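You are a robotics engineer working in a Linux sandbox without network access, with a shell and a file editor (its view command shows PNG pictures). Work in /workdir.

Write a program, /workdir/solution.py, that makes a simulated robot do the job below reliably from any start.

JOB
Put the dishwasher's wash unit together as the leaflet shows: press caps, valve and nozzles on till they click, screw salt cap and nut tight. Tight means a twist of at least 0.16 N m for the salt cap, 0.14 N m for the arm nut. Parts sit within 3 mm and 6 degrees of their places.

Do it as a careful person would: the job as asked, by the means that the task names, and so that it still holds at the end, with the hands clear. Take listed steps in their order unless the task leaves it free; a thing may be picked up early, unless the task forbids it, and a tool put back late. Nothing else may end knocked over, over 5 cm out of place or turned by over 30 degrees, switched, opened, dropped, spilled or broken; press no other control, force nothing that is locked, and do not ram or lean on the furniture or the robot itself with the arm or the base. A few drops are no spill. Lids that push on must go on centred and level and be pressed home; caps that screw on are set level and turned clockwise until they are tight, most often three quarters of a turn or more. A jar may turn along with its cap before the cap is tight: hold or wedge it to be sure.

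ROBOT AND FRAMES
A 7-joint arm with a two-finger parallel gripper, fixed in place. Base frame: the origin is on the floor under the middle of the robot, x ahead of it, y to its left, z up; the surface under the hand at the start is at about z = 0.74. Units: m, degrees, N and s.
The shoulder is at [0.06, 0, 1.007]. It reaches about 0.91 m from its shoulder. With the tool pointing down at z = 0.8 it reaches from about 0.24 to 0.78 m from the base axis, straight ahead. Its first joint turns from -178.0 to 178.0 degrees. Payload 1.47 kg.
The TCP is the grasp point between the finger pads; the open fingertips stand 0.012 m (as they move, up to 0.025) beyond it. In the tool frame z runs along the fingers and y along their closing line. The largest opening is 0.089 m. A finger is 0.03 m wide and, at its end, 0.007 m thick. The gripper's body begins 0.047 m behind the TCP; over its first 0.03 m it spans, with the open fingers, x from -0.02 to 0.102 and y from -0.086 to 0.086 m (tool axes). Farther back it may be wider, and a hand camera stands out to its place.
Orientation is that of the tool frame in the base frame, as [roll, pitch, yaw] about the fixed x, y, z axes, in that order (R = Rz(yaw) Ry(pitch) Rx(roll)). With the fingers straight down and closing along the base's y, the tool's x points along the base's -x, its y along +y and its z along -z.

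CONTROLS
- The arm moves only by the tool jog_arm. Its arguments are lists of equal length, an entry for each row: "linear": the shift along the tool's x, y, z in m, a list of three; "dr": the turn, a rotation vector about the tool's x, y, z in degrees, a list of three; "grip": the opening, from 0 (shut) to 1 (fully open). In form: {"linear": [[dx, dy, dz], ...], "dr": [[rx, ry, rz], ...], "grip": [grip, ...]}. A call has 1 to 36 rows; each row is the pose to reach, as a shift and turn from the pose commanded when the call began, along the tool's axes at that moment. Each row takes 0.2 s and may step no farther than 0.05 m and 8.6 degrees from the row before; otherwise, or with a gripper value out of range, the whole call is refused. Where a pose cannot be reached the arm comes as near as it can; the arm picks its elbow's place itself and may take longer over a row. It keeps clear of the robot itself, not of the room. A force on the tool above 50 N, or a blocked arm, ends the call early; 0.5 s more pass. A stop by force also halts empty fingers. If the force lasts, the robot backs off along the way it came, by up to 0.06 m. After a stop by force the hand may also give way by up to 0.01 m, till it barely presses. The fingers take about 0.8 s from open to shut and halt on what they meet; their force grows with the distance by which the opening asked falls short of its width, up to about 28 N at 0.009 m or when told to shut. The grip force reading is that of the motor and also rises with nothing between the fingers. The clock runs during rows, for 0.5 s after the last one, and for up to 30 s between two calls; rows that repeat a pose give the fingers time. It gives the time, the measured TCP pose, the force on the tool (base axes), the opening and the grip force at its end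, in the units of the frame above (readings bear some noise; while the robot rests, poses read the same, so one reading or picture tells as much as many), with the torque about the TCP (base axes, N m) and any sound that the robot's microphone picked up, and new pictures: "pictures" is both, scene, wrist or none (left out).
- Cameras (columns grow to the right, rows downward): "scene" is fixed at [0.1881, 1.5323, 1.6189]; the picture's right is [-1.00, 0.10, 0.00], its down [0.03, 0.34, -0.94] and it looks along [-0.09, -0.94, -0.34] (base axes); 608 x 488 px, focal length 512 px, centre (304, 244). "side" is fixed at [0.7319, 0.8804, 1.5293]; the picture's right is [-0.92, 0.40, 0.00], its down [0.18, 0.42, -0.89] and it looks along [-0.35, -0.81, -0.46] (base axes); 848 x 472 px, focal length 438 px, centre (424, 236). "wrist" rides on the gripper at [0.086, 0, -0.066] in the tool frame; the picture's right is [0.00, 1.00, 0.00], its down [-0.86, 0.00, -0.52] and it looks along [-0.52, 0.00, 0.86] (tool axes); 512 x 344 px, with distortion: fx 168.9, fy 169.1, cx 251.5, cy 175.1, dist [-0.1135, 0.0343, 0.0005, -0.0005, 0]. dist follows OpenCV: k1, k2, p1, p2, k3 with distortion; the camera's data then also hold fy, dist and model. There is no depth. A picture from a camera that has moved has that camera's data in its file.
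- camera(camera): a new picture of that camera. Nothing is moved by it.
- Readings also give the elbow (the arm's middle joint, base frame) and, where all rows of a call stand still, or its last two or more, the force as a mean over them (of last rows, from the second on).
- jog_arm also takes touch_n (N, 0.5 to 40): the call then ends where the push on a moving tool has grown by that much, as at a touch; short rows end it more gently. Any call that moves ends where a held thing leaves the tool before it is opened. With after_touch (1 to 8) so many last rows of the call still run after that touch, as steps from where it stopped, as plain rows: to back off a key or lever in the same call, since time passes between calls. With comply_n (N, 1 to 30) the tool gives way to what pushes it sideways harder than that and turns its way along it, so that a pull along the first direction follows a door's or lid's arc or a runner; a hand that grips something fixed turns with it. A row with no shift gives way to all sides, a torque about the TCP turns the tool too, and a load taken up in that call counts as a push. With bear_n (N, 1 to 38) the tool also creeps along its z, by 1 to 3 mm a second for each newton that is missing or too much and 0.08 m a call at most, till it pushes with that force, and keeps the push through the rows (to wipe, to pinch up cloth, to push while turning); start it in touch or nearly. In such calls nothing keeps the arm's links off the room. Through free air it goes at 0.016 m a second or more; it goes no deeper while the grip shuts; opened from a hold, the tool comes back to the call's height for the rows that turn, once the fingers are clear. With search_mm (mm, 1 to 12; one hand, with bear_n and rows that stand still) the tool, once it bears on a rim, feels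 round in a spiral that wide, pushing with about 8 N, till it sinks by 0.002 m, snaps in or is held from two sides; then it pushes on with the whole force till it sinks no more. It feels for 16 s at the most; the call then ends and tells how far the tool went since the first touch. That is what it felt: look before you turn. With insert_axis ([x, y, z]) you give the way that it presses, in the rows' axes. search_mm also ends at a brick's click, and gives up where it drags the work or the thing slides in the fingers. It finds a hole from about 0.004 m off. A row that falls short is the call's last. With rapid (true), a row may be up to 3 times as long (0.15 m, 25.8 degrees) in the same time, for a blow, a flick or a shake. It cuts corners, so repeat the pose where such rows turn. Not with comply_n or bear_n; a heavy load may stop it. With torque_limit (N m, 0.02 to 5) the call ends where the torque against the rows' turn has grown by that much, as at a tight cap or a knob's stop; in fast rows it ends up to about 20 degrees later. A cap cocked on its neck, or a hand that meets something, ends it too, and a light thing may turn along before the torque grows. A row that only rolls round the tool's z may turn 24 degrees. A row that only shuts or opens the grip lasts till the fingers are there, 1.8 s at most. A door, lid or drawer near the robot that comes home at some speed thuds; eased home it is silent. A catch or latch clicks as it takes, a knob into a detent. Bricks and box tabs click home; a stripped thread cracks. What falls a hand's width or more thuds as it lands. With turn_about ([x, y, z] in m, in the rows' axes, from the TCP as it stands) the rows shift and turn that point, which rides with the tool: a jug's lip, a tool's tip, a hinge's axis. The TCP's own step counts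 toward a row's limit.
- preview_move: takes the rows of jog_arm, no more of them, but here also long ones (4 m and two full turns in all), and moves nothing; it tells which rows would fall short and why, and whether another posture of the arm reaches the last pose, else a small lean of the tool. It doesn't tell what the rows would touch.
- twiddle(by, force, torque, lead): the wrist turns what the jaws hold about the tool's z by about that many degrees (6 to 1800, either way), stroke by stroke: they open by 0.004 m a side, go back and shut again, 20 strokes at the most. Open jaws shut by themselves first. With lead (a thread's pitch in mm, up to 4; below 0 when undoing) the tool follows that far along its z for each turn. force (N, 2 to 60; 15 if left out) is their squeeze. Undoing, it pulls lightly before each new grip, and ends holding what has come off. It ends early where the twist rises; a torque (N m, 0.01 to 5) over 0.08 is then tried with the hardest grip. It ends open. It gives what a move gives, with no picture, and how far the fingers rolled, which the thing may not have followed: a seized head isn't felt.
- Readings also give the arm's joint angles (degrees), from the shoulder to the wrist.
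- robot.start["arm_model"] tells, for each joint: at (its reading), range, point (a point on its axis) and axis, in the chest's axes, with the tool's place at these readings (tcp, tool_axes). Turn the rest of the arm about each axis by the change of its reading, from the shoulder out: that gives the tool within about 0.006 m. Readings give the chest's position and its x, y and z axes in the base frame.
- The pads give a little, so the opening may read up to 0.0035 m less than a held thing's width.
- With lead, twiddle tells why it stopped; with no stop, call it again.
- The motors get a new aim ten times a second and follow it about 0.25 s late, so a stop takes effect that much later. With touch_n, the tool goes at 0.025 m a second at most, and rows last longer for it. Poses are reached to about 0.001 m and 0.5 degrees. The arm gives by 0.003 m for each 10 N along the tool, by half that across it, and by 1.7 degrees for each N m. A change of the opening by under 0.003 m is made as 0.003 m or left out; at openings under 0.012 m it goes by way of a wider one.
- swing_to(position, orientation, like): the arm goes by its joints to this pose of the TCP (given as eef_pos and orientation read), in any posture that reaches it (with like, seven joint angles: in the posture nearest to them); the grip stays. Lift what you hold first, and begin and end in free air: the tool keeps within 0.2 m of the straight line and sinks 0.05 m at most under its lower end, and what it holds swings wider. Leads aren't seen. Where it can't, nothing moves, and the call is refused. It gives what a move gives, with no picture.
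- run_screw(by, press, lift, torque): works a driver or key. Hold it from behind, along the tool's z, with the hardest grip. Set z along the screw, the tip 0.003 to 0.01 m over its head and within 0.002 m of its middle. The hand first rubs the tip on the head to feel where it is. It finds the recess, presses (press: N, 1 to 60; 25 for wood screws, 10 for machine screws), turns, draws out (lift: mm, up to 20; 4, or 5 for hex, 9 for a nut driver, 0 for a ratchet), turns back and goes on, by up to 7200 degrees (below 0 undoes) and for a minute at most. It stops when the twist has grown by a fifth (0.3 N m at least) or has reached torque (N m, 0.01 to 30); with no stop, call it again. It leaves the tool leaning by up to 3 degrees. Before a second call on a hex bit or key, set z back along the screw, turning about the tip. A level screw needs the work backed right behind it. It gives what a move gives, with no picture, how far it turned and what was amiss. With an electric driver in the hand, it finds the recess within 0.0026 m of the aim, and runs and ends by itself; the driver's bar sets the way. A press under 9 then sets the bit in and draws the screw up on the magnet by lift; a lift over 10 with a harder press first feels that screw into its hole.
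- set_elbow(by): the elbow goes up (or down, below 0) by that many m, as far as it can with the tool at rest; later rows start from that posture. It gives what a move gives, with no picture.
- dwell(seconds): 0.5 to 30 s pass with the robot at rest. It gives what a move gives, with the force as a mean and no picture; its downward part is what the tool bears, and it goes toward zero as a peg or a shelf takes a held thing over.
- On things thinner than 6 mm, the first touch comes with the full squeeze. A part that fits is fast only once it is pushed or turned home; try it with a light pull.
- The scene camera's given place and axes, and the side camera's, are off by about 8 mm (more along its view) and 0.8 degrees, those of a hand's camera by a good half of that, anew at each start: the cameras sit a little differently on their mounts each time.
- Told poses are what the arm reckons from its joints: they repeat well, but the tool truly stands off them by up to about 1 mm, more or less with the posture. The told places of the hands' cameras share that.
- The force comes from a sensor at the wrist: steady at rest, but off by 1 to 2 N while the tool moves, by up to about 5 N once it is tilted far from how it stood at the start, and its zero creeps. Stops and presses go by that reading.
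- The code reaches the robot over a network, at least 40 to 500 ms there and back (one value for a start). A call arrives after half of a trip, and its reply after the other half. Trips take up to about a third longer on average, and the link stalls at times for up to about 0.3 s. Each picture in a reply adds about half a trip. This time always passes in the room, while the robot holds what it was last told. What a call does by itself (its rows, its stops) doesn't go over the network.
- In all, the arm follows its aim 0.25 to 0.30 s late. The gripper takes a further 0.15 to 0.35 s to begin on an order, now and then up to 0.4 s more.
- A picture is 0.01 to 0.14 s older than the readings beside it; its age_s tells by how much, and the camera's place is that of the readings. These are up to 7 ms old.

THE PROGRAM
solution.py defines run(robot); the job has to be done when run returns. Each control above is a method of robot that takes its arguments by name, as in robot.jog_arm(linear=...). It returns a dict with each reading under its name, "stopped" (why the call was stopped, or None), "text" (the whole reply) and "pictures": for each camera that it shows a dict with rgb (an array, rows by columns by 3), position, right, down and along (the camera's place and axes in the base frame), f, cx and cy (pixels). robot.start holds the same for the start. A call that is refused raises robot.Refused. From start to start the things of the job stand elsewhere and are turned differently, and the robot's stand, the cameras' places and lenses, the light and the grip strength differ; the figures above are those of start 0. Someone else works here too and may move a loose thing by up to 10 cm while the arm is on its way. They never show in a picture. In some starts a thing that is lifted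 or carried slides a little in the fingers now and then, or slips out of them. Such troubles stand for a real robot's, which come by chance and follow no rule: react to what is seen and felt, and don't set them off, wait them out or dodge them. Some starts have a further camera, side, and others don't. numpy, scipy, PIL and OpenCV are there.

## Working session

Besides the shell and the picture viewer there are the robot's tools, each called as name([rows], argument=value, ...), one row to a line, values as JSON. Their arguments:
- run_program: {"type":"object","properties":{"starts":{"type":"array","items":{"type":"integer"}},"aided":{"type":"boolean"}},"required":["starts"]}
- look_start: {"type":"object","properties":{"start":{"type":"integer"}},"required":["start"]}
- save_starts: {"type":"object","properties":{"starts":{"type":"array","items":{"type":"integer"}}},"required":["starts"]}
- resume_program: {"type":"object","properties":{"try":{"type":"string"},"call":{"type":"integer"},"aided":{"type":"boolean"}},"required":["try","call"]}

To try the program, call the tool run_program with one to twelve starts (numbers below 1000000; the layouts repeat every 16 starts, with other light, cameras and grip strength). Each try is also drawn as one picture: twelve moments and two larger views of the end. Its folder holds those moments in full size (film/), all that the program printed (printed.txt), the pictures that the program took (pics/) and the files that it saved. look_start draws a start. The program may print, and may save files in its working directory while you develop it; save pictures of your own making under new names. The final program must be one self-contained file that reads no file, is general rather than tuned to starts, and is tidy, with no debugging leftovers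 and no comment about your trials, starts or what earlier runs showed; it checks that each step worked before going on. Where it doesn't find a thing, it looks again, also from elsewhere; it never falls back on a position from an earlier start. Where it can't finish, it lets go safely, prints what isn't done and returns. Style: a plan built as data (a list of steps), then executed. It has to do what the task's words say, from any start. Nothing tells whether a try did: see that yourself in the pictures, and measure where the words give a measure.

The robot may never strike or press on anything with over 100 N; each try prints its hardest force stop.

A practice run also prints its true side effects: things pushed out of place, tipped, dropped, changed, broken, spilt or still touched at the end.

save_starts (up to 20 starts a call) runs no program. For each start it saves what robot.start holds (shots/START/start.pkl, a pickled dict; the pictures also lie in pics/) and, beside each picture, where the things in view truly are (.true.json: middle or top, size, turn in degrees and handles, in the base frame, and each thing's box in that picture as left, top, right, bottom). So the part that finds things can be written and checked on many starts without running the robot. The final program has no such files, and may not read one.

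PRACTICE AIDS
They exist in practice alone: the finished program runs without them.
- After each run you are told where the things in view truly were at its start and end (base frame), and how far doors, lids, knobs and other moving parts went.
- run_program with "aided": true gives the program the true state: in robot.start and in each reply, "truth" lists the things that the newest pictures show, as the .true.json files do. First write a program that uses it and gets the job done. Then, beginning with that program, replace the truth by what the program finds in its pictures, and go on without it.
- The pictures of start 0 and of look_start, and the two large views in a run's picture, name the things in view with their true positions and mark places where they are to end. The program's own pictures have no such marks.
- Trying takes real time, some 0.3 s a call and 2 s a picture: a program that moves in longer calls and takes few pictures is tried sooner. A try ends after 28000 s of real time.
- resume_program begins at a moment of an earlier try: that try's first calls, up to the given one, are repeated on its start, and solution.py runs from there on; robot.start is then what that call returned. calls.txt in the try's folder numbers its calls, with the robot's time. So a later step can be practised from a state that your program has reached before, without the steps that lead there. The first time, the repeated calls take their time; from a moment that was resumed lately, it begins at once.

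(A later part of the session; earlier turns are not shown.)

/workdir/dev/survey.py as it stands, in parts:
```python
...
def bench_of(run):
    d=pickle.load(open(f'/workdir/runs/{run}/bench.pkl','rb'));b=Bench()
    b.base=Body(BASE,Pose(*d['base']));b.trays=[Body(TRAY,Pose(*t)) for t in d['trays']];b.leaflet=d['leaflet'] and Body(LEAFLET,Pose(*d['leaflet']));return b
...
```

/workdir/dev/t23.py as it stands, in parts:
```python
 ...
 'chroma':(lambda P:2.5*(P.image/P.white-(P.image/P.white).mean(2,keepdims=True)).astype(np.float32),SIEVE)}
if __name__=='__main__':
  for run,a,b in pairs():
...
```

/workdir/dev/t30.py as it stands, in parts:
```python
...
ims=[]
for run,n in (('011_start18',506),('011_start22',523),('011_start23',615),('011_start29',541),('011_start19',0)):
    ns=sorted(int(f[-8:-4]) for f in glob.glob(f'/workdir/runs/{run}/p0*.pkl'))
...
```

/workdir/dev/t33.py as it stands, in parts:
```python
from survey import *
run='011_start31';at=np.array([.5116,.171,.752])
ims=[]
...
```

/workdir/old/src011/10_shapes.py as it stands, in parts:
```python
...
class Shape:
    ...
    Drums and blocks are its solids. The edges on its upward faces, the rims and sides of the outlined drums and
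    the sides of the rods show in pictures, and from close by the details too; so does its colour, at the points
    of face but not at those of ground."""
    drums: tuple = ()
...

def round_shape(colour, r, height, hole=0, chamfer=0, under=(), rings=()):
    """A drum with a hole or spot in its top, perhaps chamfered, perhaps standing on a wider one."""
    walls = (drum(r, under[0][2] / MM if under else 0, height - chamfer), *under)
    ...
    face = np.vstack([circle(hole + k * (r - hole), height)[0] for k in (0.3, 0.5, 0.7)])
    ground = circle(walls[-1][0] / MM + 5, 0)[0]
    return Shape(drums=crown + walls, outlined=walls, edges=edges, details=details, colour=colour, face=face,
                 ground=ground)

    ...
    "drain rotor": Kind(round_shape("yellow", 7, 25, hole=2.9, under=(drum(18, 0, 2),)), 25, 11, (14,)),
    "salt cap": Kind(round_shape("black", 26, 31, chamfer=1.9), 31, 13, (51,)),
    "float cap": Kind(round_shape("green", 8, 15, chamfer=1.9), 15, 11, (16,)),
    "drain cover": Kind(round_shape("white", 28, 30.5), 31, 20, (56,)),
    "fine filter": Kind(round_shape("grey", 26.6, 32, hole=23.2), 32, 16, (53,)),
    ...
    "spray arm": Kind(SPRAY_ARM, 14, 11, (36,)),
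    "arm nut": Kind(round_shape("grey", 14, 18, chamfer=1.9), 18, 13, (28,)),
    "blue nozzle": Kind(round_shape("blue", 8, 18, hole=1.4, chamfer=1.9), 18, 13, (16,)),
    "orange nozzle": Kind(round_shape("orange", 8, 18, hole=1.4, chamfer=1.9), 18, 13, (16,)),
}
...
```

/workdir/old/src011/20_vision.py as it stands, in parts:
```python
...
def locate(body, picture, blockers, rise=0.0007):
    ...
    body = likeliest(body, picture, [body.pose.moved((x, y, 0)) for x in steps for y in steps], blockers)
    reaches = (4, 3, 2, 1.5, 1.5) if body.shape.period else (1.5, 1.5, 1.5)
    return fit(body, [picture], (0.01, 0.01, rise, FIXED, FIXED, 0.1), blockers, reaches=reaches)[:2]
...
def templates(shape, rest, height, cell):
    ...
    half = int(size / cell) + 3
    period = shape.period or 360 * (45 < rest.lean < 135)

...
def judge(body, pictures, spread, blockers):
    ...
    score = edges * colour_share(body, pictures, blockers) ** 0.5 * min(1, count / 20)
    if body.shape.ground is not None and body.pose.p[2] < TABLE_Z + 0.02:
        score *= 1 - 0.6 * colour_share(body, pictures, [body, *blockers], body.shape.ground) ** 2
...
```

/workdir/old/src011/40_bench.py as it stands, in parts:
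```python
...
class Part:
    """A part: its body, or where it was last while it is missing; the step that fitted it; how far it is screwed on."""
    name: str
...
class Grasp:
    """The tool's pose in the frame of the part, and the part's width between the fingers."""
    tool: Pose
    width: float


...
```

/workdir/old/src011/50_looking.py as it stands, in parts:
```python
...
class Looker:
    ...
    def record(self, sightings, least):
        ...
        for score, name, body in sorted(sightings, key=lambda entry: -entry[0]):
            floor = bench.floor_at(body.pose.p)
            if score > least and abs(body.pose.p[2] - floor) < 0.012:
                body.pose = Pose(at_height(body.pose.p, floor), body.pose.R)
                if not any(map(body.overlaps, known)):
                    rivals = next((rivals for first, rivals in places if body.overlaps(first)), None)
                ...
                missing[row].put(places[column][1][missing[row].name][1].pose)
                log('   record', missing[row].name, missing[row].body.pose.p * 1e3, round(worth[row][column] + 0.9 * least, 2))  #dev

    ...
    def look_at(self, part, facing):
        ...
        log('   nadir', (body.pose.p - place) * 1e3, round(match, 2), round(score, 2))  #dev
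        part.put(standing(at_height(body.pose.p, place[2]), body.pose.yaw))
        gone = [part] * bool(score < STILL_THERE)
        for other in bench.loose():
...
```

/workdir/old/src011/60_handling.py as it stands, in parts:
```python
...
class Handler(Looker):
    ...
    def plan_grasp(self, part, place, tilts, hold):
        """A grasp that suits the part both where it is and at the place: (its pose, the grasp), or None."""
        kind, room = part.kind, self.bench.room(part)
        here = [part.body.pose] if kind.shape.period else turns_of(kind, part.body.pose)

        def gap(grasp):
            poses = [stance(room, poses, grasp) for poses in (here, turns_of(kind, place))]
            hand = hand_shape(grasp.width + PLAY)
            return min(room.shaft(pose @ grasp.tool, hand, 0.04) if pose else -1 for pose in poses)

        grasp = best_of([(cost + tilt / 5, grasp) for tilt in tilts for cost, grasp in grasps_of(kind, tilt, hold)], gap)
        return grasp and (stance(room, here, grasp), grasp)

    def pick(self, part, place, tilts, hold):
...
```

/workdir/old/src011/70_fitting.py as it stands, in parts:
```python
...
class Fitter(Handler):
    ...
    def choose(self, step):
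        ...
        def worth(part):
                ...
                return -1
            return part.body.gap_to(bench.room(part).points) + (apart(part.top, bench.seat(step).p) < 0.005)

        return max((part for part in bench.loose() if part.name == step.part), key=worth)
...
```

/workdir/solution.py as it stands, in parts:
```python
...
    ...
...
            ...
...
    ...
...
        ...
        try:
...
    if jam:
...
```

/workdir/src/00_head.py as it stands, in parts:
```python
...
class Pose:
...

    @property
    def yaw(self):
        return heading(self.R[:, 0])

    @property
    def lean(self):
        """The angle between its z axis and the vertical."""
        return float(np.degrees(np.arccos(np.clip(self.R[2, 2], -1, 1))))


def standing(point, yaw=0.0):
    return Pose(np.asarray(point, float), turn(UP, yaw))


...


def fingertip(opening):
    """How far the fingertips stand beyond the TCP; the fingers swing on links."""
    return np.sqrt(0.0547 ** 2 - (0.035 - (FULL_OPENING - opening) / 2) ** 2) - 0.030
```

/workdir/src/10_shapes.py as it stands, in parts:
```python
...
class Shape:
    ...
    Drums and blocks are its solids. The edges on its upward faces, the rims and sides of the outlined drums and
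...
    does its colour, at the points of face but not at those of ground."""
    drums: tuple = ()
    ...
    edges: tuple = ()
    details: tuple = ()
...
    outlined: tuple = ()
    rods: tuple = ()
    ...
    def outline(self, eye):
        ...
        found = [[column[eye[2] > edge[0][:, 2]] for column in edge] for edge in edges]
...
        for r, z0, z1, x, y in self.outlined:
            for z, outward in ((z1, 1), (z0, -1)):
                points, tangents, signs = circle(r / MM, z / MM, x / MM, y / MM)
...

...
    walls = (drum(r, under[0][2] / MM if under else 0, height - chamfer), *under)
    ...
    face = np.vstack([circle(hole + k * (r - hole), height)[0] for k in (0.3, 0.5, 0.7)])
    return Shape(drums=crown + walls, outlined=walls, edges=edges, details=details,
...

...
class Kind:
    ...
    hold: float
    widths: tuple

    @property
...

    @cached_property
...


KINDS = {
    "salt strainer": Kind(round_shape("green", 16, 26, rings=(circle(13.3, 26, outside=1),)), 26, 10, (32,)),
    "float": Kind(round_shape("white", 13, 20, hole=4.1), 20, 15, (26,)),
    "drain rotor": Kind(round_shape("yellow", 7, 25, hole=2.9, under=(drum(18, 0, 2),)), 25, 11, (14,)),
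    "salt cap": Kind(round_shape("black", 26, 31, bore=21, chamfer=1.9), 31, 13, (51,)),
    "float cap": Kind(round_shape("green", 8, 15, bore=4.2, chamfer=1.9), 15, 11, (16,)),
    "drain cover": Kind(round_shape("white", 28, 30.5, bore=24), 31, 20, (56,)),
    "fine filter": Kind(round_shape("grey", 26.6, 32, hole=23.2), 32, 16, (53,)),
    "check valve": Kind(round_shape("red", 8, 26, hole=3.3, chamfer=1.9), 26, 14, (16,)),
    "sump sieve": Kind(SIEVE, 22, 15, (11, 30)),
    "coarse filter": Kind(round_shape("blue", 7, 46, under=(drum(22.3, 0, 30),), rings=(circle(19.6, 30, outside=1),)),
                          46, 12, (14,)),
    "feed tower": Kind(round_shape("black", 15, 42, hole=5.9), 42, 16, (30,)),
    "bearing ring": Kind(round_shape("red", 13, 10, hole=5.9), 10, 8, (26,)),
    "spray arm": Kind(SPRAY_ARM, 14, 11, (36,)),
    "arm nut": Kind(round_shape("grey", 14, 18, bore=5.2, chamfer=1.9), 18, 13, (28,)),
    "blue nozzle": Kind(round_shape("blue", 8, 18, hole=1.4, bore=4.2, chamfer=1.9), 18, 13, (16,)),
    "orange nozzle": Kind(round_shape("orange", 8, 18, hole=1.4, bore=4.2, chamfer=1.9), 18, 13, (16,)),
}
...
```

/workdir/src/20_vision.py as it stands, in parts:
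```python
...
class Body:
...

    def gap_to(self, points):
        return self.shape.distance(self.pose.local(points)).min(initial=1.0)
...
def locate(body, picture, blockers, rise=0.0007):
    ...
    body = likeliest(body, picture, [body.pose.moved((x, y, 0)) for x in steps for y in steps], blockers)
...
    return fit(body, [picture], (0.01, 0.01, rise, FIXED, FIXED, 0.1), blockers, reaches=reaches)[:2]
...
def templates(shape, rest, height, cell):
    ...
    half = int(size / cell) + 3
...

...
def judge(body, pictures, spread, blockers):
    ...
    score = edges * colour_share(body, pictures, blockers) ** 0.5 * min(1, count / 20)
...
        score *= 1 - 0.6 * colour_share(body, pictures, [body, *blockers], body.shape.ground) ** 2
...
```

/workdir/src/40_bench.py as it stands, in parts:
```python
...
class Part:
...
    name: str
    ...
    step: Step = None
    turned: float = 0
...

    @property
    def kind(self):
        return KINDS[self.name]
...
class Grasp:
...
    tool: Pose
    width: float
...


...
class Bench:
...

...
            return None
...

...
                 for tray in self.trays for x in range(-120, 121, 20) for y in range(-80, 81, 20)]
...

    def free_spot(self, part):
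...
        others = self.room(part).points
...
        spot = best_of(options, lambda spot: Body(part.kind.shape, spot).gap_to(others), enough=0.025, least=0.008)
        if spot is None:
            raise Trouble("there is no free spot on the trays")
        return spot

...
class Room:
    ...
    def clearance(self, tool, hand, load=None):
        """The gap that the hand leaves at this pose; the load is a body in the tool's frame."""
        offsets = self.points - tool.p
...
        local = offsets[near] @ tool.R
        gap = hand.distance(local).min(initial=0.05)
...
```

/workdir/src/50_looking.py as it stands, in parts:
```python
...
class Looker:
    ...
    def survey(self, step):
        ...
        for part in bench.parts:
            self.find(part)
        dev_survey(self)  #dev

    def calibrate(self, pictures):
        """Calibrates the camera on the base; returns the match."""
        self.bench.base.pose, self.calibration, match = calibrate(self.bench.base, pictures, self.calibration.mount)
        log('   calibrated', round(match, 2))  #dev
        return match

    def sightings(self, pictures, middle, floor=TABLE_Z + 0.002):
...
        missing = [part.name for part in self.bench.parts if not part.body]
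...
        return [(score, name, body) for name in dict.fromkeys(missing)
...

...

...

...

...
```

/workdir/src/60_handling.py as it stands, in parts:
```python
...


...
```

View /workdir/pics/a.png

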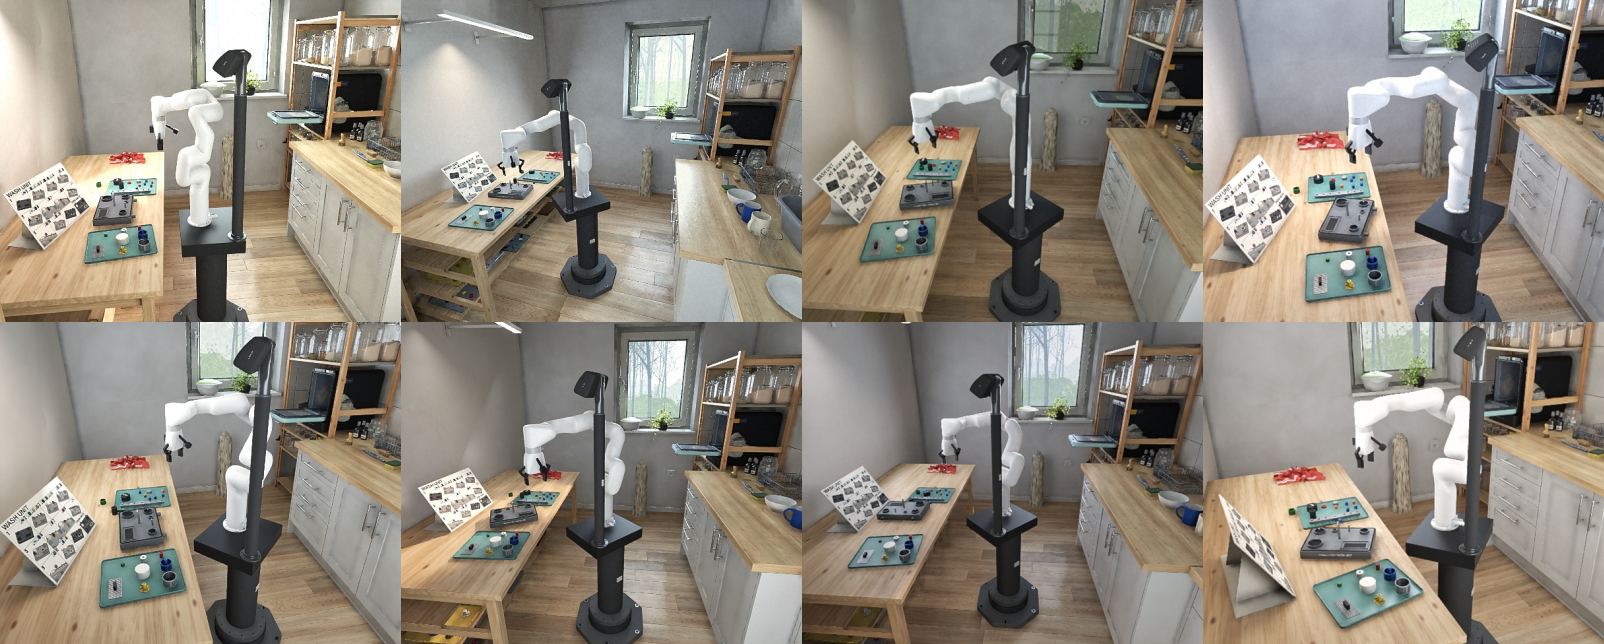

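```bash
cd /workdir
sed -i 's#cat src/\*.py dev/rec.py dev/exp.py > solution.py#cat src/*.py dev/rec.py dev/exp.py $2 > solution.py#' build.sh
python3 - <<'E'
def edit(p, *pairs):
    s=open(p).read()
    for a,b in pairs:
        assert s.count(a)==1,(p,a,s.count(a))
        s=s.replace(a,b)
    open(p,'w').write(s)

edit('src/10_shapes.py',
('''    the sides of the rods show in pictures, and from close by the details too; so does its colour, at the points
    of face but not at those of ground."""''','''    the sides of the rods show in pictures, from close by the details too, and from below the underside's edges; so
    does its colour, at the points of face but not at those of ground."""'''),
('''    details: tuple = ()
''','''    details: tuple = ()
    underside: tuple = ()
'''),
('''        for r, z0, z1, x, y in self.outlined:
            for z, outward''','''        found += [(points, -tangents, signs) for points, tangents, signs in self.underside if eye[2] < 0]
        for r, z0, z1, x, y in self.outlined:
            for z, outward'''),
('''def round_shape(colour, r, height, hole=0, chamfer=0, under=(), rings=()):
    """A drum with a hole or spot in its top, perhaps chamfered, perhaps standing on a wider one."""''',
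'''def round_shape(colour, r, height, hole=0, bore=0, chamfer=0, under=(), rings=()):
    """A drum with a hole or spot in its top and a bore in its foot, perhaps chamfered, perhaps on a wider one."""'''),
('''    ground = circle(walls[-1][0] / MM + 5, 0)[0]
    return Shape(drums=crown + walls, outlined=walls, edges=edges, details=details, colour=colour, face=face,
                 ground=ground)''','''    return Shape(drums=crown + walls, outlined=walls, edges=edges, details=details,
                 underside=(circle(bore, 0, outside=1),) if bore else (), colour=colour, face=face,
                 ground=circle(walls[-1][0] / MM + 5, 0)[0])'''),
('''    widths: tuple

''','''    widths: tuple

    @property
    def radius(self):
        return max(wall[0] for wall in self.shape.outlined)

    @cached_property
    def rests(self):
        """How it may rest on a floor, as (shape, pose): upright, and if it is round on its side and on its head."""
        upright = (self.shape, Pose(np.zeros(3)))
        if self.shape.period:
            return [upright]
        r, height = self.radius, self.top * MM
        wall = self.shape.outlined[-1]
        core = np.vstack([circle(0.45 * r / MM, k * wall[2] / MM)[0][::2] for k in (0.25, 0.5, 0.75)])
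        around = rectangle(self.top + 16, 2 * r / MM + 12, -r / MM)[0]
        side = Pose(np.array([-height / 2, 0, r]), turn([0, 1, 0], 90))
        head = Pose(height * UP, turn([0, 1, 0], 180))
        return [upright, (replace(self.shape, face=core, ground=side.local(around + r * UP)), side),
                (replace(self.shape, face=self.shape.face * (1, 1, 0), ground=self.shape.ground + height * UP), head)]

'''),
('round_shape("black", 26, 31, chamfer=1.9)','round_shape("black", 26, 31, bore=21, chamfer=1.9)'),
('round_shape("green", 8, 15, chamfer=1.9)','round_shape("green", 8, 15, bore=4.2, chamfer=1.9)'),
('round_shape("white", 28, 30.5)','round_shape("white", 28, 30.5, bore=24)'),
('round_shape("grey", 14, 18, chamfer=1.9)','round_shape("grey", 14, 18, bore=5.2, chamfer=1.9)'),
('round_shape("blue", 8, 18, hole=1.4, chamfer','round_shape("blue", 8, 18, hole=1.4, bore=4.2, chamfer'),
('round_shape("orange", 8, 18, hole=1.4, chamfer','round_shape("orange", 8, 18, hole=1.4, bore=4.2, chamfer'),
)

edit('src/20_vision.py',
('''    def gap_to(self, points):''','''    @property
    def lowest(self):
        return self.skin[:, 2].min()

    def gap_to(self, points):'''),
('''    reaches = (4, 3, 2, 1.5, 1.5) if body.shape.period else (1.5, 1.5, 1.5)''',
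 '''    reaches = (4, 3, 2, 1.5, 1.5) if body.shape.period or on_its_side(body.pose) else (1.5, 1.5, 1.5)'''),
('''    period = shape.period or 360 * (45 < rest.lean < 135)''','''    period = shape.period or 180 * on_its_side(rest)'''),
('''    if body.shape.ground is not None and body.pose.p[2] < TABLE_Z + 0.02:''','''    if body.shape.ground is not None and body.lowest < TABLE_Z + 0.02:'''),
)
edit('src/00_head.py',
('''def fingertip(opening):''','''def on_its_side(pose):
    return 45 < pose.lean < 135


def fingertip(opening):'''))

edit('src/40_bench.py',
('''    """A part: its body, or where it was last while it is missing; the step that fitted it; how far it is screwed on."""''',
'''    """A part: its body, or where it was last while it is missing; the step that fitted it; how far it is screwed on;
    and whether it has been lost since it was last known which of its ends is which."""'''),
('''    turned: float = 0

    @property
    def kind''','''    turned: float = 0
    doubtful: bool = False

    @property
    def kind'''),
('''    @property
    def top(self):
        return self.body.pose.p + self.kind.top * MM * UP

    def put(self, pose):
        self.body, self.last_seen = Body(self.kind.shape, pose), pose.p

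    def strike(self):
        self.body = self.step = None
''','''    @property
    def middle(self):
        return self.body.pose(self.kind.top / 2 * MM * UP)

    @property
    def top(self):
        return self.middle + (self.kind.radius if on_its_side(self.body.pose) else self.kind.top / 2 * MM) * UP

    @property
    def toppled(self):
        return self.body.pose.lean > 45

    def body_at(self, pose):
        return Body(self.kind.rests[min(round(pose.lean / 90), len(self.kind.rests) - 1)][0], pose)

    def put(self, pose):
        self.body, self.last_seen = self.body_at(pose), pose.p

    def strike(self):
        self.body, self.step, self.doubtful = None, None, True
'''),
('''    """The tool's pose in the frame of the part, and the part's width between the fingers."""
    tool: Pose
    width: float
''','''    """The tool's pose in the part's frame, the part's width between the fingers, and what the grasp is for."""
    tool: Pose
    width: float
    purpose: str = "carry"
'''),
('''    def free_spot(self, part):
        """A pose on a tray, well within reach and near the part, where there is room all round it."""
        others = self.room(part).points
        spots = [standing(at_height(tray.pose(np.array([x, y, 0]) * MM), TABLE_Z + TRAY_FLOOR * MM), part.body.pose.yaw)
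                 for tray in self.trays for x in range(-120, 121, 20) for y in range(-80, 81, 20)]
        options = [(10 * apart(spot.p, part.body.pose.p), spot) for spot in spots
                   if 0.36 < apart(spot.p, SHOULDER) < 0.68]
''','''    def rim_under(self, part):
        """If the part stands astride a tray's rim: the tray, and the direction across that rim toward its middle."""
        if part.kind.shape.period or part.toppled:
            return None
        for tray in self.trays:
            place = tray.pose.local(part.middle)[:2]
            beyond = abs(place) - np.array(TRAY_SIZE) * MM / 2
            if abs(beyond.max() + 0.0015) < part.kind.radius - 0.002:
                return tray, -np.sign(place[beyond.argmax()]) * tray.pose.R[:, beyond.argmax()]

    def tray_spots(self):
        """Points on the trays' floors that are well within reach."""
        spots = [at_height(tray.pose(np.array([x, y, 0]) * MM), TABLE_Z + TRAY_FLOOR * MM)
                 for tray in self.trays for x in range(-120, 121, 20) for y in range(-80, 81, 20)]
        return [spot for spot in spots if 0.36 < apart(spot, SHOULDER) < 0.68]

    def free_spot(self, part):
        """A pose on a tray, near the part, where there is room all round it."""
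        others = self.room(part).points
        options = [(10 * apart(spot, part.middle), standing(spot, part.body.pose.yaw)) for spot in self.tray_spots()]
'''),
('''        offsets = self.points - tool.p
        near = (offsets[:, 2] > -0.09) & (np.hypot(offsets[:, 0], offsets[:, 1]) < 0.2 + np.maximum(offsets[:, 2], 0))
''','''        offsets = self.points - tool.p
        aside = np.linalg.norm(offsets[:, :2] + 0.15 * tool.R[:2, 2], axis=1)
        near = (offsets[:, 2] > -0.09) & (aside < 0.2 + np.maximum(offsets[:, 2], 0))
'''),
)

edit('src/50_looking.py',
('''    def sightings(self, pictures, middle, floor=TABLE_Z + 0.002):
        """Where the parts that are missing from the record may stand: (score, name, body)."""
        missing = [part.name for part in self.bench.parts if not part.body]
        return [(score, name, body) for name in dict.fromkeys(missing)
                for score, body in search(KINDS[name].shape, pictures, middle, 0.26, self.bench.fixtures(),
                                          floor=floor, count=3 + missing.count(name))]
''','''    def sightings(self, pictures, middle, floor=TABLE_Z + 0.002):
        """Where the missing parts may stand, or lie if they have been lost: (score, name, body)."""
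        missing = [part.name for part in self.bench.parts if not part.body]
        lost = [part.name for part in self.bench.parts if not part.body and part.doubtful]
        return [(score, name, body) for name in dict.fromkeys(missing)
                for shape, rest in KINDS[name].rests[:1 + (name in lost)]
                for score, body in search(shape, pictures, middle, 0.26, self.bench.fixtures(), rest, floor,
                                          count=3 + missing.count(name))]
'''),
('''            floor = bench.floor_at(body.pose.p)
            if score > least and abs(body.pose.p[2] - floor) < 0.012:
                body.pose = Pose(at_height(body.pose.p, floor), body.pose.R)
''','''            drop = body.lowest - bench.floor_at(body.skin.mean(0))
            if score > least and abs(drop) < 0.012:
                body.pose = body.pose.moved(-drop * UP)
'''),
("round(worth[row][column] + 0.9 * least, 2))  #dev","round(worth[row][column] + 0.9 * least, 2), 'lean', round(missing[row].body.pose.lean), {k: round(v[0] + 0.9 * least, 2) for k, v in places[column][1].items()})  #dev"),
('''    def look_at(self, part, facing):''','''    def tell_ends(self, part):
        """Looks at a round part that has been lost from close by, to see which of its ends is its top."""
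        pose, blockers = part.body.pose, self.bench.bodies(part)
        if on_its_side(pose):
            pictures = [self.view_from(part.top + 0.09 * UP + side * 0.08 * pose.R[:, 2],
                                       facing=heading(side * pose.R[:, 2])) for side in (1, -1)]
        else:
            pictures = [self.view_from(part.top + 0.11 * UP)]
        found = [fit(part.body_at(pose), pictures, ON_FLOOR, blockers)
                 for pose in (pose, pose.turned(pose.R[:, 1], 180, part.middle))]
        log('   ends', [(round(body.pose.lean), round(heading(body.pose.R[:, 2])), round(match, 2), count) for body, match, count in found])  #dev
        body, _, _ = max(found, key=lambda entry: entry[1] - 0.08 * (entry[0].pose.lean > 135))
        part.put(body.pose.moved((part.body.lowest - body.lowest) * UP))
        part.doubtful = False

    def look_at(self, part, facing):'''),
('''        part.put(standing(at_height(body.pose.p, place[2]), body.pose.yaw))
        gone =''','''        part.put(Pose(at_height(body.pose.p, place[2]), body.pose.R))
        gone ='''),
)

edit('src/60_handling.py',
('''TILTS = (0, 5, 10, 15, 20, 26, 32, 40)
''','''TILTS = (0, 5, 10, 15, 20, 26, 32, 40)
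TIPPED = 65
'''),
('''def stance(room''','''def tipping_grasps(part):
    """Grasps, each with its cost, in which tilting the hand tips a toppled part over by a quarter turn.

    The side on which it is to land stands out beyond the fingers' edge. Lying, its top should face the camera."""
    pose, width, height = part.body.pose, 2 * part.kind.radius, part.kind.top * MM
    if on_its_side(pose):
        length, tall, gripped = height, width, part.middle - 0.0045 * UP
        facings = [(0, heading(pose.R[:, 2])), (20, heading(-pose.R[:, 2]))]
    else:
        length, tall, gripped = width, height, part.top - min(0.016, 0.7 * height) * UP
        facings = [(abs(roll) / 100, azimuth(pose.p) + roll) for roll in range(-150, 151, 30)]
    grasps = []
    for cost, facing in facings:
        for tilt in (-20, -12, -5, 0, 6, 12, 20):
            axes = tool_axes(facing, tilt)
            tips = gripped + max(0.018 - length / 2, 0) * axes[:, 0]
            topples = 90 - TIPPED + tilt < np.degrees(np.arctan2(tall, length)) - 6
            if topples and tips[2] - 0.015 * abs(axes[2, 0]) > part.body.lowest + 0.001:
                tool = Pose(tips - fingertip(width) * axes[:, 2], axes)
                grasps.append((cost + abs(tilt + 12) / 4, Grasp(pose.inverse() @ tool, width, "tip")))
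    return grasps


def prying_grasps(part, inward):
    """Deep grasps with a finger on each side of the rim, the part near the fingers' front edge; each with its cost."""
    sides = [heading(inward) + side - part.body.pose.yaw for side in (90, -90)]
    grasps = [grasp_of(part.kind, 0, 0, -0.009, part.kind.top - 1.5) for _ in sides]
    return [(0, Grasp(standing((0, 0, 0), side) @ grasp.tool, grasp.width, "pry")) for side, grasp in zip(sides, grasps)]


def stance(room'''),
('''        """A grasp that suits the part both where it is and at the place: (its pose, the grasp), or None."""
        kind, room = part.kind, self.bench.room(part)
        here = [part.body.pose] if kind.shape.period else turns_of(kind, part.body.pose)

        def gap(grasp):
            poses = [stance(room, poses, grasp) for poses in (here, turns_of(kind, place))]
            hand = hand_shape(grasp.width + PLAY)
            return min(room.shaft(pose @ grasp.tool, hand, 0.04) if pose else -1 for pose in poses)

        grasp = best_of([(cost + tilt / 5, grasp) for tilt in tilts for cost, grasp in grasps_of(kind, tilt, hold)], gap)
        return grasp and (stance(room, here, grasp), grasp)
''','''        """A grasp that suits the part both where it is and at the place: (its pose, the grasp), or None.

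        A part that is toppled, or jammed on a tray's rim, gets a grasp that serves to set that right."""
        kind, room, rim = part.kind, self.bench.room(part), self.bench.rim_under(part)
        if part.toppled or rim:
            grasps, places = prying_grasps(part, rim[1]) if rim else tipping_grasps(part), [[part.body.pose]]
        else:
            grasps = [(cost + tilt / 5, grasp) for tilt in tilts for cost, grasp in grasps_of(kind, tilt, hold)]
            places = [[part.body.pose] if kind.shape.period else turns_of(kind, part.body.pose), turns_of(kind, place)]

        def gap(grasp):
            poses = [stance(room, poses, grasp) for poses in places]
            hand = hand_shape(grasp.width + PLAY)
            return min(room.shaft(pose @ grasp.tool, hand, 0.04) if pose else -1 for pose in poses)

        grasp = best_of(grasps, gap)
        return grasp and (stance(room, places[0], grasp), grasp)
'''),
('''            self.find(part)
            plan = self.plan_grasp(part, place, tilts, hold)
            if not plan:
                return False
            pose, grasp = plan
            if self.look_at(part, facing_of(pose @ grasp.tool)) and apart(pose.p, part.body.pose.p) < 0.003:
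                pose = part.body.pose if part.kind.shape.period else Pose(part.body.pose.p, pose.R)
                if self.reach_over(part, pose @ grasp.tool, grasp.width + PLAY):
                    self.close_on(part, pose, grasp)
                    return True
''','''            self.find(part)
            if part.doubtful and not part.kind.shape.period:
                self.tell_ends(part)
            plan, before = self.plan_grasp(part, place, tilts, hold), part.body.pose
            if not plan:
                return False
            pose, grasp = plan
            if self.look_at(part, facing_of(pose @ grasp.tool)) and apart(before.p, part.body.pose.p) < 0.003:
                pose = part.body.pose @ before.inverse() @ pose
                rim = self.bench.rim_under(part)
                if self.reach_over(part, pose @ grasp.tool, grasp.width + PLAY):
                    self.close_on(part, pose, grasp)
                    if grasp.purpose == "pry" and rim:
                        self.pry(*rim)
                    return True
'''),
('''    def holds(self):''','''    def pry(self, tray, inward):
        """Levers the held part off the tray's rim: the fingers' heel holds the tray down while the hand tips back."""
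        arm, start = self.arm, self.arm.aim
        heel = start([-0.015, 0, fingertip(self.grasp.width)])
        rows = [start.turned(start.R[:, 1], tilt, heel) for tilt in range(0, 33, 2)]
        pressed = [pose.moved(9 * give(heel)) for pose in rows]
        arm.follow(line(start, pressed[0], 0.002) + pressed[:1])  #dev
        for k in range(1, 17, 4): arm.follow(pressed[k:k + 4]); self.picture()  #dev
        #FINAL arm.follow(line(start, pressed[0], 0.002) + pressed)
        clear = rows[-1].moved(0.012 * UP)
        arm.follow(line(arm.aim, clear, 0.003) + [clear])
        arm.follow(line(clear, clear.moved(0.016 * inward), 0.003))
        picture = self.picture()
        stayed, dragged = (fit(Body(TRAY, tray.pose.moved(shift * inward)), [picture], ON_FLOOR)[1] for shift in (0, 0.016))
        log('   pried', round(stayed, 2), round(dragged, 2))  #dev
        if dragged > stayed:
            arm.follow(line(arm.aim, clear, 0.003) + line(clear, start, 0.003, 3))
            self.let_go()
            raise Trouble("a part is jammed on the tray's rim")

    def holds(self):'''),
('''    def put_down(self):
        """Sets the held part on a free spot; where something has come to stand there, on another."""
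        arm, bench, part = self.arm, self.bench, self.held
        for _ in range(3):
            spot = stance(bench.room(part), turns_of(part.kind, bench.free_spot(part)), self.grasp)
            if not spot:
                break
            self.carry_over(spot, 0.05)
''','''    def tipping_spot(self):
        """A pose in which the held part touches a tray's floor with the hand tipped far over to one side, or None."""
        room, hand, options = self.bench.room(self.held), hand_shape(self.grasp.width + PLAY), []
        for spot in self.bench.tray_spots()[::2]:
            for roll in (-120, -90, -60, 60, 90, 120):
                tool = Pose(spot, tool_axes(azimuth(spot) + roll, TIPPED))
                body = Body(self.load.shape, tool @ self.load.pose)
                tool = tool.moved(spot - at_height(body.skin.mean(0), body.lowest))
                if overreach(tool) < -0.02 and apart(tool([0, 0, -0.25]), SHOULDER) > 0.33:
                    options.append((10 * apart(spot, self.held.middle) + abs(abs(roll) - 90) / 30, tool))

        def gap(tool):
            around = Body(self.load.shape, tool @ self.load.pose).gap_to(room.points)
            return min(room.shaft(tool, hand, 0.08), around - 0.012) if around > 0.012 else -1

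        tool = best_of(options, gap, enough=0.012, least=0.003)
        return tool and tool @ self.load.pose

    def put_down(self):
        """Sets the held part on a free spot; where something has come to stand there, on another."""
        arm, bench, part = self.arm, self.bench, self.held
        for _ in range(3):
            if self.grasp.purpose == "tip":
                spot = self.tipping_spot()
            else:
                spot = stance(bench.room(part), turns_of(part.kind, bench.free_spot(part)), self.grasp)
            if not spot:
                break
            self.carry_over(spot, 0.06)
'''),
('''                self.let_go()
                part.put(standing(at_height(part.body.pose.p, spot.p[2]), part.body.pose.yaw))
                return self.rise()
''','''                log('   set down', (self.load_pose.p - spot.p) * 1e3, arm.force, arm.reply['joint angles'])  #dev
                self.let_go()
                part.put(standing(at_height(part.body.pose.p, spot.p[2]), part.body.pose.yaw))
                if self.grasp.purpose != "carry":
                    part.strike()
                return self.rise(0.06)
'''),
)
edit('src/70_fitting.py',
('''            return part.body.gap_to(bench.room(part).points) + (apart(part.top, bench.seat(step).p) < 0.005)
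''','''            on_seat = apart(part.top, bench.seat(step).p) < 0.005
            return part.body.gap_to(bench.room(part).points) + on_seat - 0.5 * part.toppled
'''),
('''        for _ in range(4):
            if not self.pick(part, self.bench.seat(step), self.seat_tilts(part, step), part.kind.hold):
                self.make_room(part)
''','''        for _ in range(7):
            if not self.pick(part, self.bench.seat(step), self.seat_tilts(part, step), part.kind.hold):
                self.make_room(part)
            elif self.grasp.purpose != "carry":
                self.put_down()
'''))
E
cat > dev/exp2.py <<'E'


def _run(robot):
    f = Fitter(robot); log('===== survey'); f.perform(PLAN[0]); b = f.bench
    jam = [p for p in b.parts if b.rim_under(p)]
    groups = [["blue nozzle", "salt cap"], ["check valve", "drain cover"], ["float cap", "fine filter"], ["feed tower", "arm nut"], ["salt strainer", "coarse filter"], ["float", "orange nozzle"]]
    k = {10: 0, 11: 1, 12: 2, 14: 3, 2: 4, 8: 5}
    base = b.base.pose.p
    known = {0: (.56, 44, -14), 1: (.57, 50, -12), 2: (.49, 39, 25), 3: (.44, 44, -89), 4: (.52, 43, 16), 5: (.45, 40, 3)}
    g = min(known, key=lambda i: abs(known[i][0] - apart(base, SHOULDER)) * 100 + abs(known[i][1] - azimuth(base)))
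    def attempt(what, fn):
        log('=====', what)
        try: fn()
        except Trouble as t:
            log('   TROUBLE', t)
            try: f.free_hand(); f.arm.retreat()
            except Trouble as t: log('   TROUBLE again', t)
    def right(p):
        for _ in range(4):
            f.find(p)
            if p.doubtful: f.tell_ends(p)
            if not p.toppled and not b.rim_under(p): return log('   UPRIGHT', p.name, p.body.pose.p * 1e3)
            if f.arm.contorted: f.arm.retreat()
            if not f.shift(p): f.make_room(p)
    def topple(p):
        f.look_at(p, azimuth(p.top))
        p.body = Body(p.kind.rests[2][0], p.body.pose.turned(p.body.pose.R[:, 1], 180, p.middle))
        f.look_at_, f.look_at = f.look_at, lambda *a: True
        f.reach_over_, f.reach_over = f.reach_over, lambda *a: f.reach_over_(*a) or True
        try:
            if not f.shift(p): log('   cannot topple'); p.strike()
        finally: f.look_at, f.reach_over = f.look_at_, f.reach_over_
    def invert(p):
        f.find(p); f.tell_ends(p)
        if not on_its_side(p.body.pose): return log('   not lying')
        p.put(p.body.pose.turned(p.body.pose.R[:, 1], 180, p.middle))
        if f.arm.contorted: f.arm.retreat()
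        if not f.shift(p): log('   cannot invert'); p.strike()
    if jam:
        attempt('pry', lambda: right(jam[0]))
    else:
        for name in groups[g]:
            p = min((p for p in b.parts if p.name == name), key=lambda p: apart(p.top, SHOULDER))
            if apart(p.top, SHOULDER) > 0.64: attempt('nearer ' + name, lambda: f.shift(p))
            attempt('topple ' + name, lambda: topple(p))
            attempt('invert ' + name, lambda: invert(p))
            attempt('right ' + name, lambda: right(p))
            if f.arm.reply['time'] > 520: break
    f.arm.retreat()
E
./build.sh dev dev/exp2.py; cat dev/mock.py | head -80
```

```text
import sys,pickle,time,os,glob
os.makedirs('/tmp/mock',exist_ok=True);os.chdir('/tmp/mock')
sys.path.insert(0,'/workdir')
import solution as S
from solution import *
class Fake:
    class Refused(Exception):pass
    def __init__(s):
        s.pose=Pose(np.array([.45,.2,1.0]),tool_axes(30));s.w=.0888;s.t=0;s.T=0;s.start=s.reply();s.width=0;s.n=0;s.stuck=0
    def reply(s,**k):
        return {'time':s.t,'eef_pos':s.pose.p.tolist(),'orientation':Rotation.from_matrix(s.pose.R).as_euler('xyz',degrees=True).tolist(),'wrist_force':[0,0,0.],'wrist_torque':[0,0,s.T],'grip_width':s.w,'grip_force':0,'joint angles':[0]*7,'text':'','stopped':None,**k}
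    def swing_to(s,position,orientation,like):
        s.pose=Pose(np.array(position),Rotation.from_euler('xyz',orientation,degrees=True).as_matrix());s.t+=3;return s.reply()
    def jog_arm(s,linear,dr,grip,**o):
        assert 1<=len(linear)<=36
        a=s.pose;prev=a;F=s.F;st=s.step;s.n+=1;stop=None;text=''
        for l,r in zip(linear,dr):
            p=a@Pose(np.array(l),turn(r,1));sh,sp=twist_between(prev,p)
            assert np.linalg.norm(sh)<=.05 and np.linalg.norm(sp)<=8.6,(sh,sp)
            if overreach(p)>.006 or abs(wrist_turn(p))>160: print('   UNREACH',st,overreach(p),wrist_turn(p))
            s.t+=.2
            if o.get('touch_n')==3 and sh[2]>1e-4:
                if F.held:
                    foot=(p@F.load.pose).p;lim=over_deck(foot,st.rest+(3 if not s.stuck and st.rest<st.entry and s.n%4==0 else 0))[2] if F.bench.on_base(foot) else .744
                    if foot[2]<lim: p=p.moved((lim-foot[2])*UP);stop='touch';s.stuck=1
                elif s.w<.002 and p([0,0,fingertip(0)])[2]<over_deck(p.p,st.rest+KINDS[st.part].top+2)[2]: stop='touch';s.click=2
            prev=p
            if stop:break
        s.click=getattr(s,'click',0)-1
        if s.click==0:text='heard: snap'
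        s.pose=prev;s.w=max(grip[-1]*.0888,s.width if grip[-1]==0 and (F.held or s.closing) else 0);s.t+=.7
        if 'torque_limit' in o and F.held.turned+280>360*(st.rest-st.home)/st.pitch: stop='torque';s.T=.12
        elif s.T: s.T=s.T+.03 if grip[-1]==0 else 0
        return s.reply(text=text,stopped=stop)
def patch(fake,d):
    def survey(s,step):
        fake.F=s;s.arm.retreat()
        B=s.bench;B.base=Body(BASE,Pose(at_height(d['base'][0],.74),d['base'][1]));B.leaflet=Body(LEAFLET,Pose(*d['leaflet']));B.trays=[Body(TRAY,Pose(*t)) for t in d['trays']]
        for p,x in zip(B.parts,d['parts']):p.put(Pose(*x))
    L=S.Looker
    L.survey=survey;L.picture=lambda s:None
    def look_at(s,part,facing): s.view_from(part.top+UP*.11,facing=facing);return True
    def track(s,p):
        sp=s.bench.part('spray arm')
        if fake.step.action=='align' and not hasattr(fake,'al'): fake.al=1;sp.put(standing(sp.body.pose.p,sp.body.pose.yaw+20))
        return True
    L.look_at=look_at;L.track_base=track;S.has_slid=lambda *a:False;L.check=lambda s,p:0;S.locate=lambda b,p,bl:(b,1);S.in_view=lambda *a:0
    L.look_again=lambda s,m,*a:s.view_around(m)
    S.Fitter.push_in=lambda *a:True
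    if not hasattr(S.Handler,'_c'): S.Handler._c=S.Handler.close_on;S.Fitter._p=S.Fitter.perform
    def perform(s,step): fake.step=step;fake.stuck=0;fake.closing=0;S.Fitter._p(s,step)
    S.Fitter.perform=perform
    def close_on(s,part,pose,grasp):
        fake.width=grasp.width;fake.closing=1;S.Handler._c(s,part,pose,grasp);fake.closing=0
        gap=s.bench.room(part).shaft(pose@grasp.tool,hand_shape(grasp.width+PLAY),.04);tilt=180-grasp.tool.lean
        if gap<.004 or tilt>1 or abs(grasp.tool.p[0])>.002: print(f'   {part.name} gap {gap*1e3:.1f} tilt {tilt:.0f} x {grasp.tool.p[0]*1e3:.0f};',end='')
    S.Handler.close_on=close_on
S.log=lambda *a:print('\n',*a) if 'TROUBLE' in str(a[0]) or 'Traceback' in str(a[0]) or os.environ.get('V') else None
for s in sys.argv[1:]:
    f=Fake();patch(f,pickle.load(open(f'/workdir/dev/benches/{s}.pkl','rb')));t=time.time();print('layout',s,end='');S._run(f);print('  sim',round(f.t),'calls',f.n,'cpu',round(time.time()-t))
```

```bash
cd /workdir && python3 - <<'E'
def edit(p, *pairs):
    s=open(p).read()
    for a,b in pairs:
        assert s.count(a)==1,(p,a,s.count(a))
        s=s.replace(a,b)
    open(p,'w').write(s)
edit('src/50_looking.py',('pose.turned(pose.R[:, 1], 180, part.middle)','pose.turned(pose.R[:, 0], 180, part.middle)'))
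edit('src/10_shapes.py',('2 * r / MM + 12, -r / MM)[0]','2 * r / MM + 12, 0)[0]'),('side.local(around + r * UP)','side.local(around)'))
s=open('dev/exp2.py').read().replace('p.body.pose.R[:, 1], 180','p.body.pose.R[:, 0], 180');open('dev/exp2.py','w').write(s)
E
cat > dev/ed.py <<'E'
def edit(p, *pairs):
    s=open('/workdir/'+p).read()
    for a,b in pairs:
        assert s.count(a)==1,(p,a,s.count(a))
        s=s.replace(a,b)
    open('/workdir/'+p,'w').write(s)
E
./build.sh dev dev/exp2.py; cd dev; cat > t38.py <<'E'
from survey import *
import time
def full_bench(run):
    b=bench_of(run);d=pickle.load(open(f'/workdir/runs/{run}/bench.pkl','rb'))
    for p,x in zip(b.parts,d['parts']): p.put(Pose(*x))
    return b
if __name__=='__main__':
  for run in ['009_start10','011_start31','011_start18','011_start32']:
    f=Fitter.__new__(Fitter);f.bench=b=full_bench(run);out=[]
    for p in b.parts:
        if b.rim_under(p):
            pl=f.plan_grasp(p,None,None,None);print('jam',p.name,pl and (pl[1].purpose,wrist_turn(pl[0]@pl[1].tool),pl[1].tool.inverse().p*1e3))
    for p in b.parts[:15]:
        if p.kind.shape.period or apart(p.top,SHOULDER)>.66: continue
        keep=p.body.pose;s=p.name[:8]
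        for k in (1,2):
            t=time.time()
            p.put(standing(keep.p,np.random.uniform(360))@p.kind.rests[k][1])
            pl=f.plan_grasp(p,None,None,None)
            if not pl: s+=' none%d'%len(tipping_grasps(p));continue
            pose,g=pl;f.held,f.grasp,f.load=p,g,Body(p.kind.shape,g.tool.inverse())
            sp=f.tipping_spot();tool=pose@g.tool
            s+=' t%.0f'%np.degrees(np.arcsin(tool.R[2,0]))+(' nospot' if not sp else '>%.0f r%.0f'%(sp.lean,wrist_turn(sp@g.tool)))+' %.0fs'%(time.time()-t)
        p.put(keep);out.append(s)
    print(run,' | '.join(out))
E
python3 t38.py
```

```text
009_start10 salt str t-5 nospot 1s t-12 nospot 1s | float t-12>167 r91 1s t-12 nospot 1s | drain ro t-12 nospot 1s t-12 nospot 1s | float ca t-5>20 r91 2s t-5>110 r92 1s | drain co t-12 nospot 1s t-12>103 r92 1s | fine fil t-12>13 r-92 0s t-12>103 r-92 0s | check va t-5>20 r92 1s t-12>103 r92 1s | coarse f t-12 nospot 1s t-12 nospot 1s | feed tow t-12>13 r92 1s t-12 nospot 1s | bearing  t20>135 r91 1s none0 | arm nut t-12>13 r91 1s t-12>103 r92 1s | blue noz t-5>160 r91 1s t-5>110 r92 1s
jam blue nozzle ('pry', np.float64(24.748790116347266), array([ 9.  ,  0.  , 26.18]))
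011_start31 float t-12 nospot 1s t-12 nospot 1s | drain ro t-12 nospot 1s t-12 nospot 2s | float ca t-5>160 r91 2s t-5>110 r92 1s | drain co t-12 nospot 1s t-12>103 r92 1s | fine fil t-12>13 r-121 0s t-12>103 r-92 0s | check va t-5 nospot 2s t-12 nospot 2s | coarse f t-12 nospot 1s t-12 nospot 1s | feed tow t-12 nospot 1s t-12 nospot 1s | bearing  t-12 nospot 1s none0 | arm nut t-12 nospot 2s t-12>103 r92 2s | blue noz t-5>160 r62 1s t-5>110 r62 2s
011_start18 float t-12 nospot 1s t-12 nospot 1s | drain ro t-12 nospot 1s t-12 nospot 1s | drain co t-12 nospot 0s t-12>103 r92 1s | fine fil t-12>13 r-92 0s t-12>103 r-92 0s | check va t-5 nospot 1s t-12 nospot 1s | coarse f t-12 nospot 1s t-12 nospot 1s | arm nut t-12 nospot 1s t-12 nospot 1s | blue noz t-5>20 r91 1s t-5>110 r92 1s
011_start32 float t-12>13 r-121 1s t-12>103 r-92 1s | drain ro t-12>13 r-122 0s t-12>103 r-121 1s | float ca t-5>20 r-92 2s t-5>110 r-92 2s | drain co t-12 nospot 1s t-12>103 r-122 1s | fine fil t-12 nospot 1s t-12>103 r-123 1s | check va t-5>20 r-92 2s t-12>103 r-92 1s | coarse f t-12 nospot 1s t-12 nospot 1s | feed tow t-12>13 r-122 1s t-12>103 r-93 1s | arm nut t-12 nospot 2s t-12>103 r-92 2s | blue noz t0>25 r-92 2s t-5>110 r-92 2s
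```

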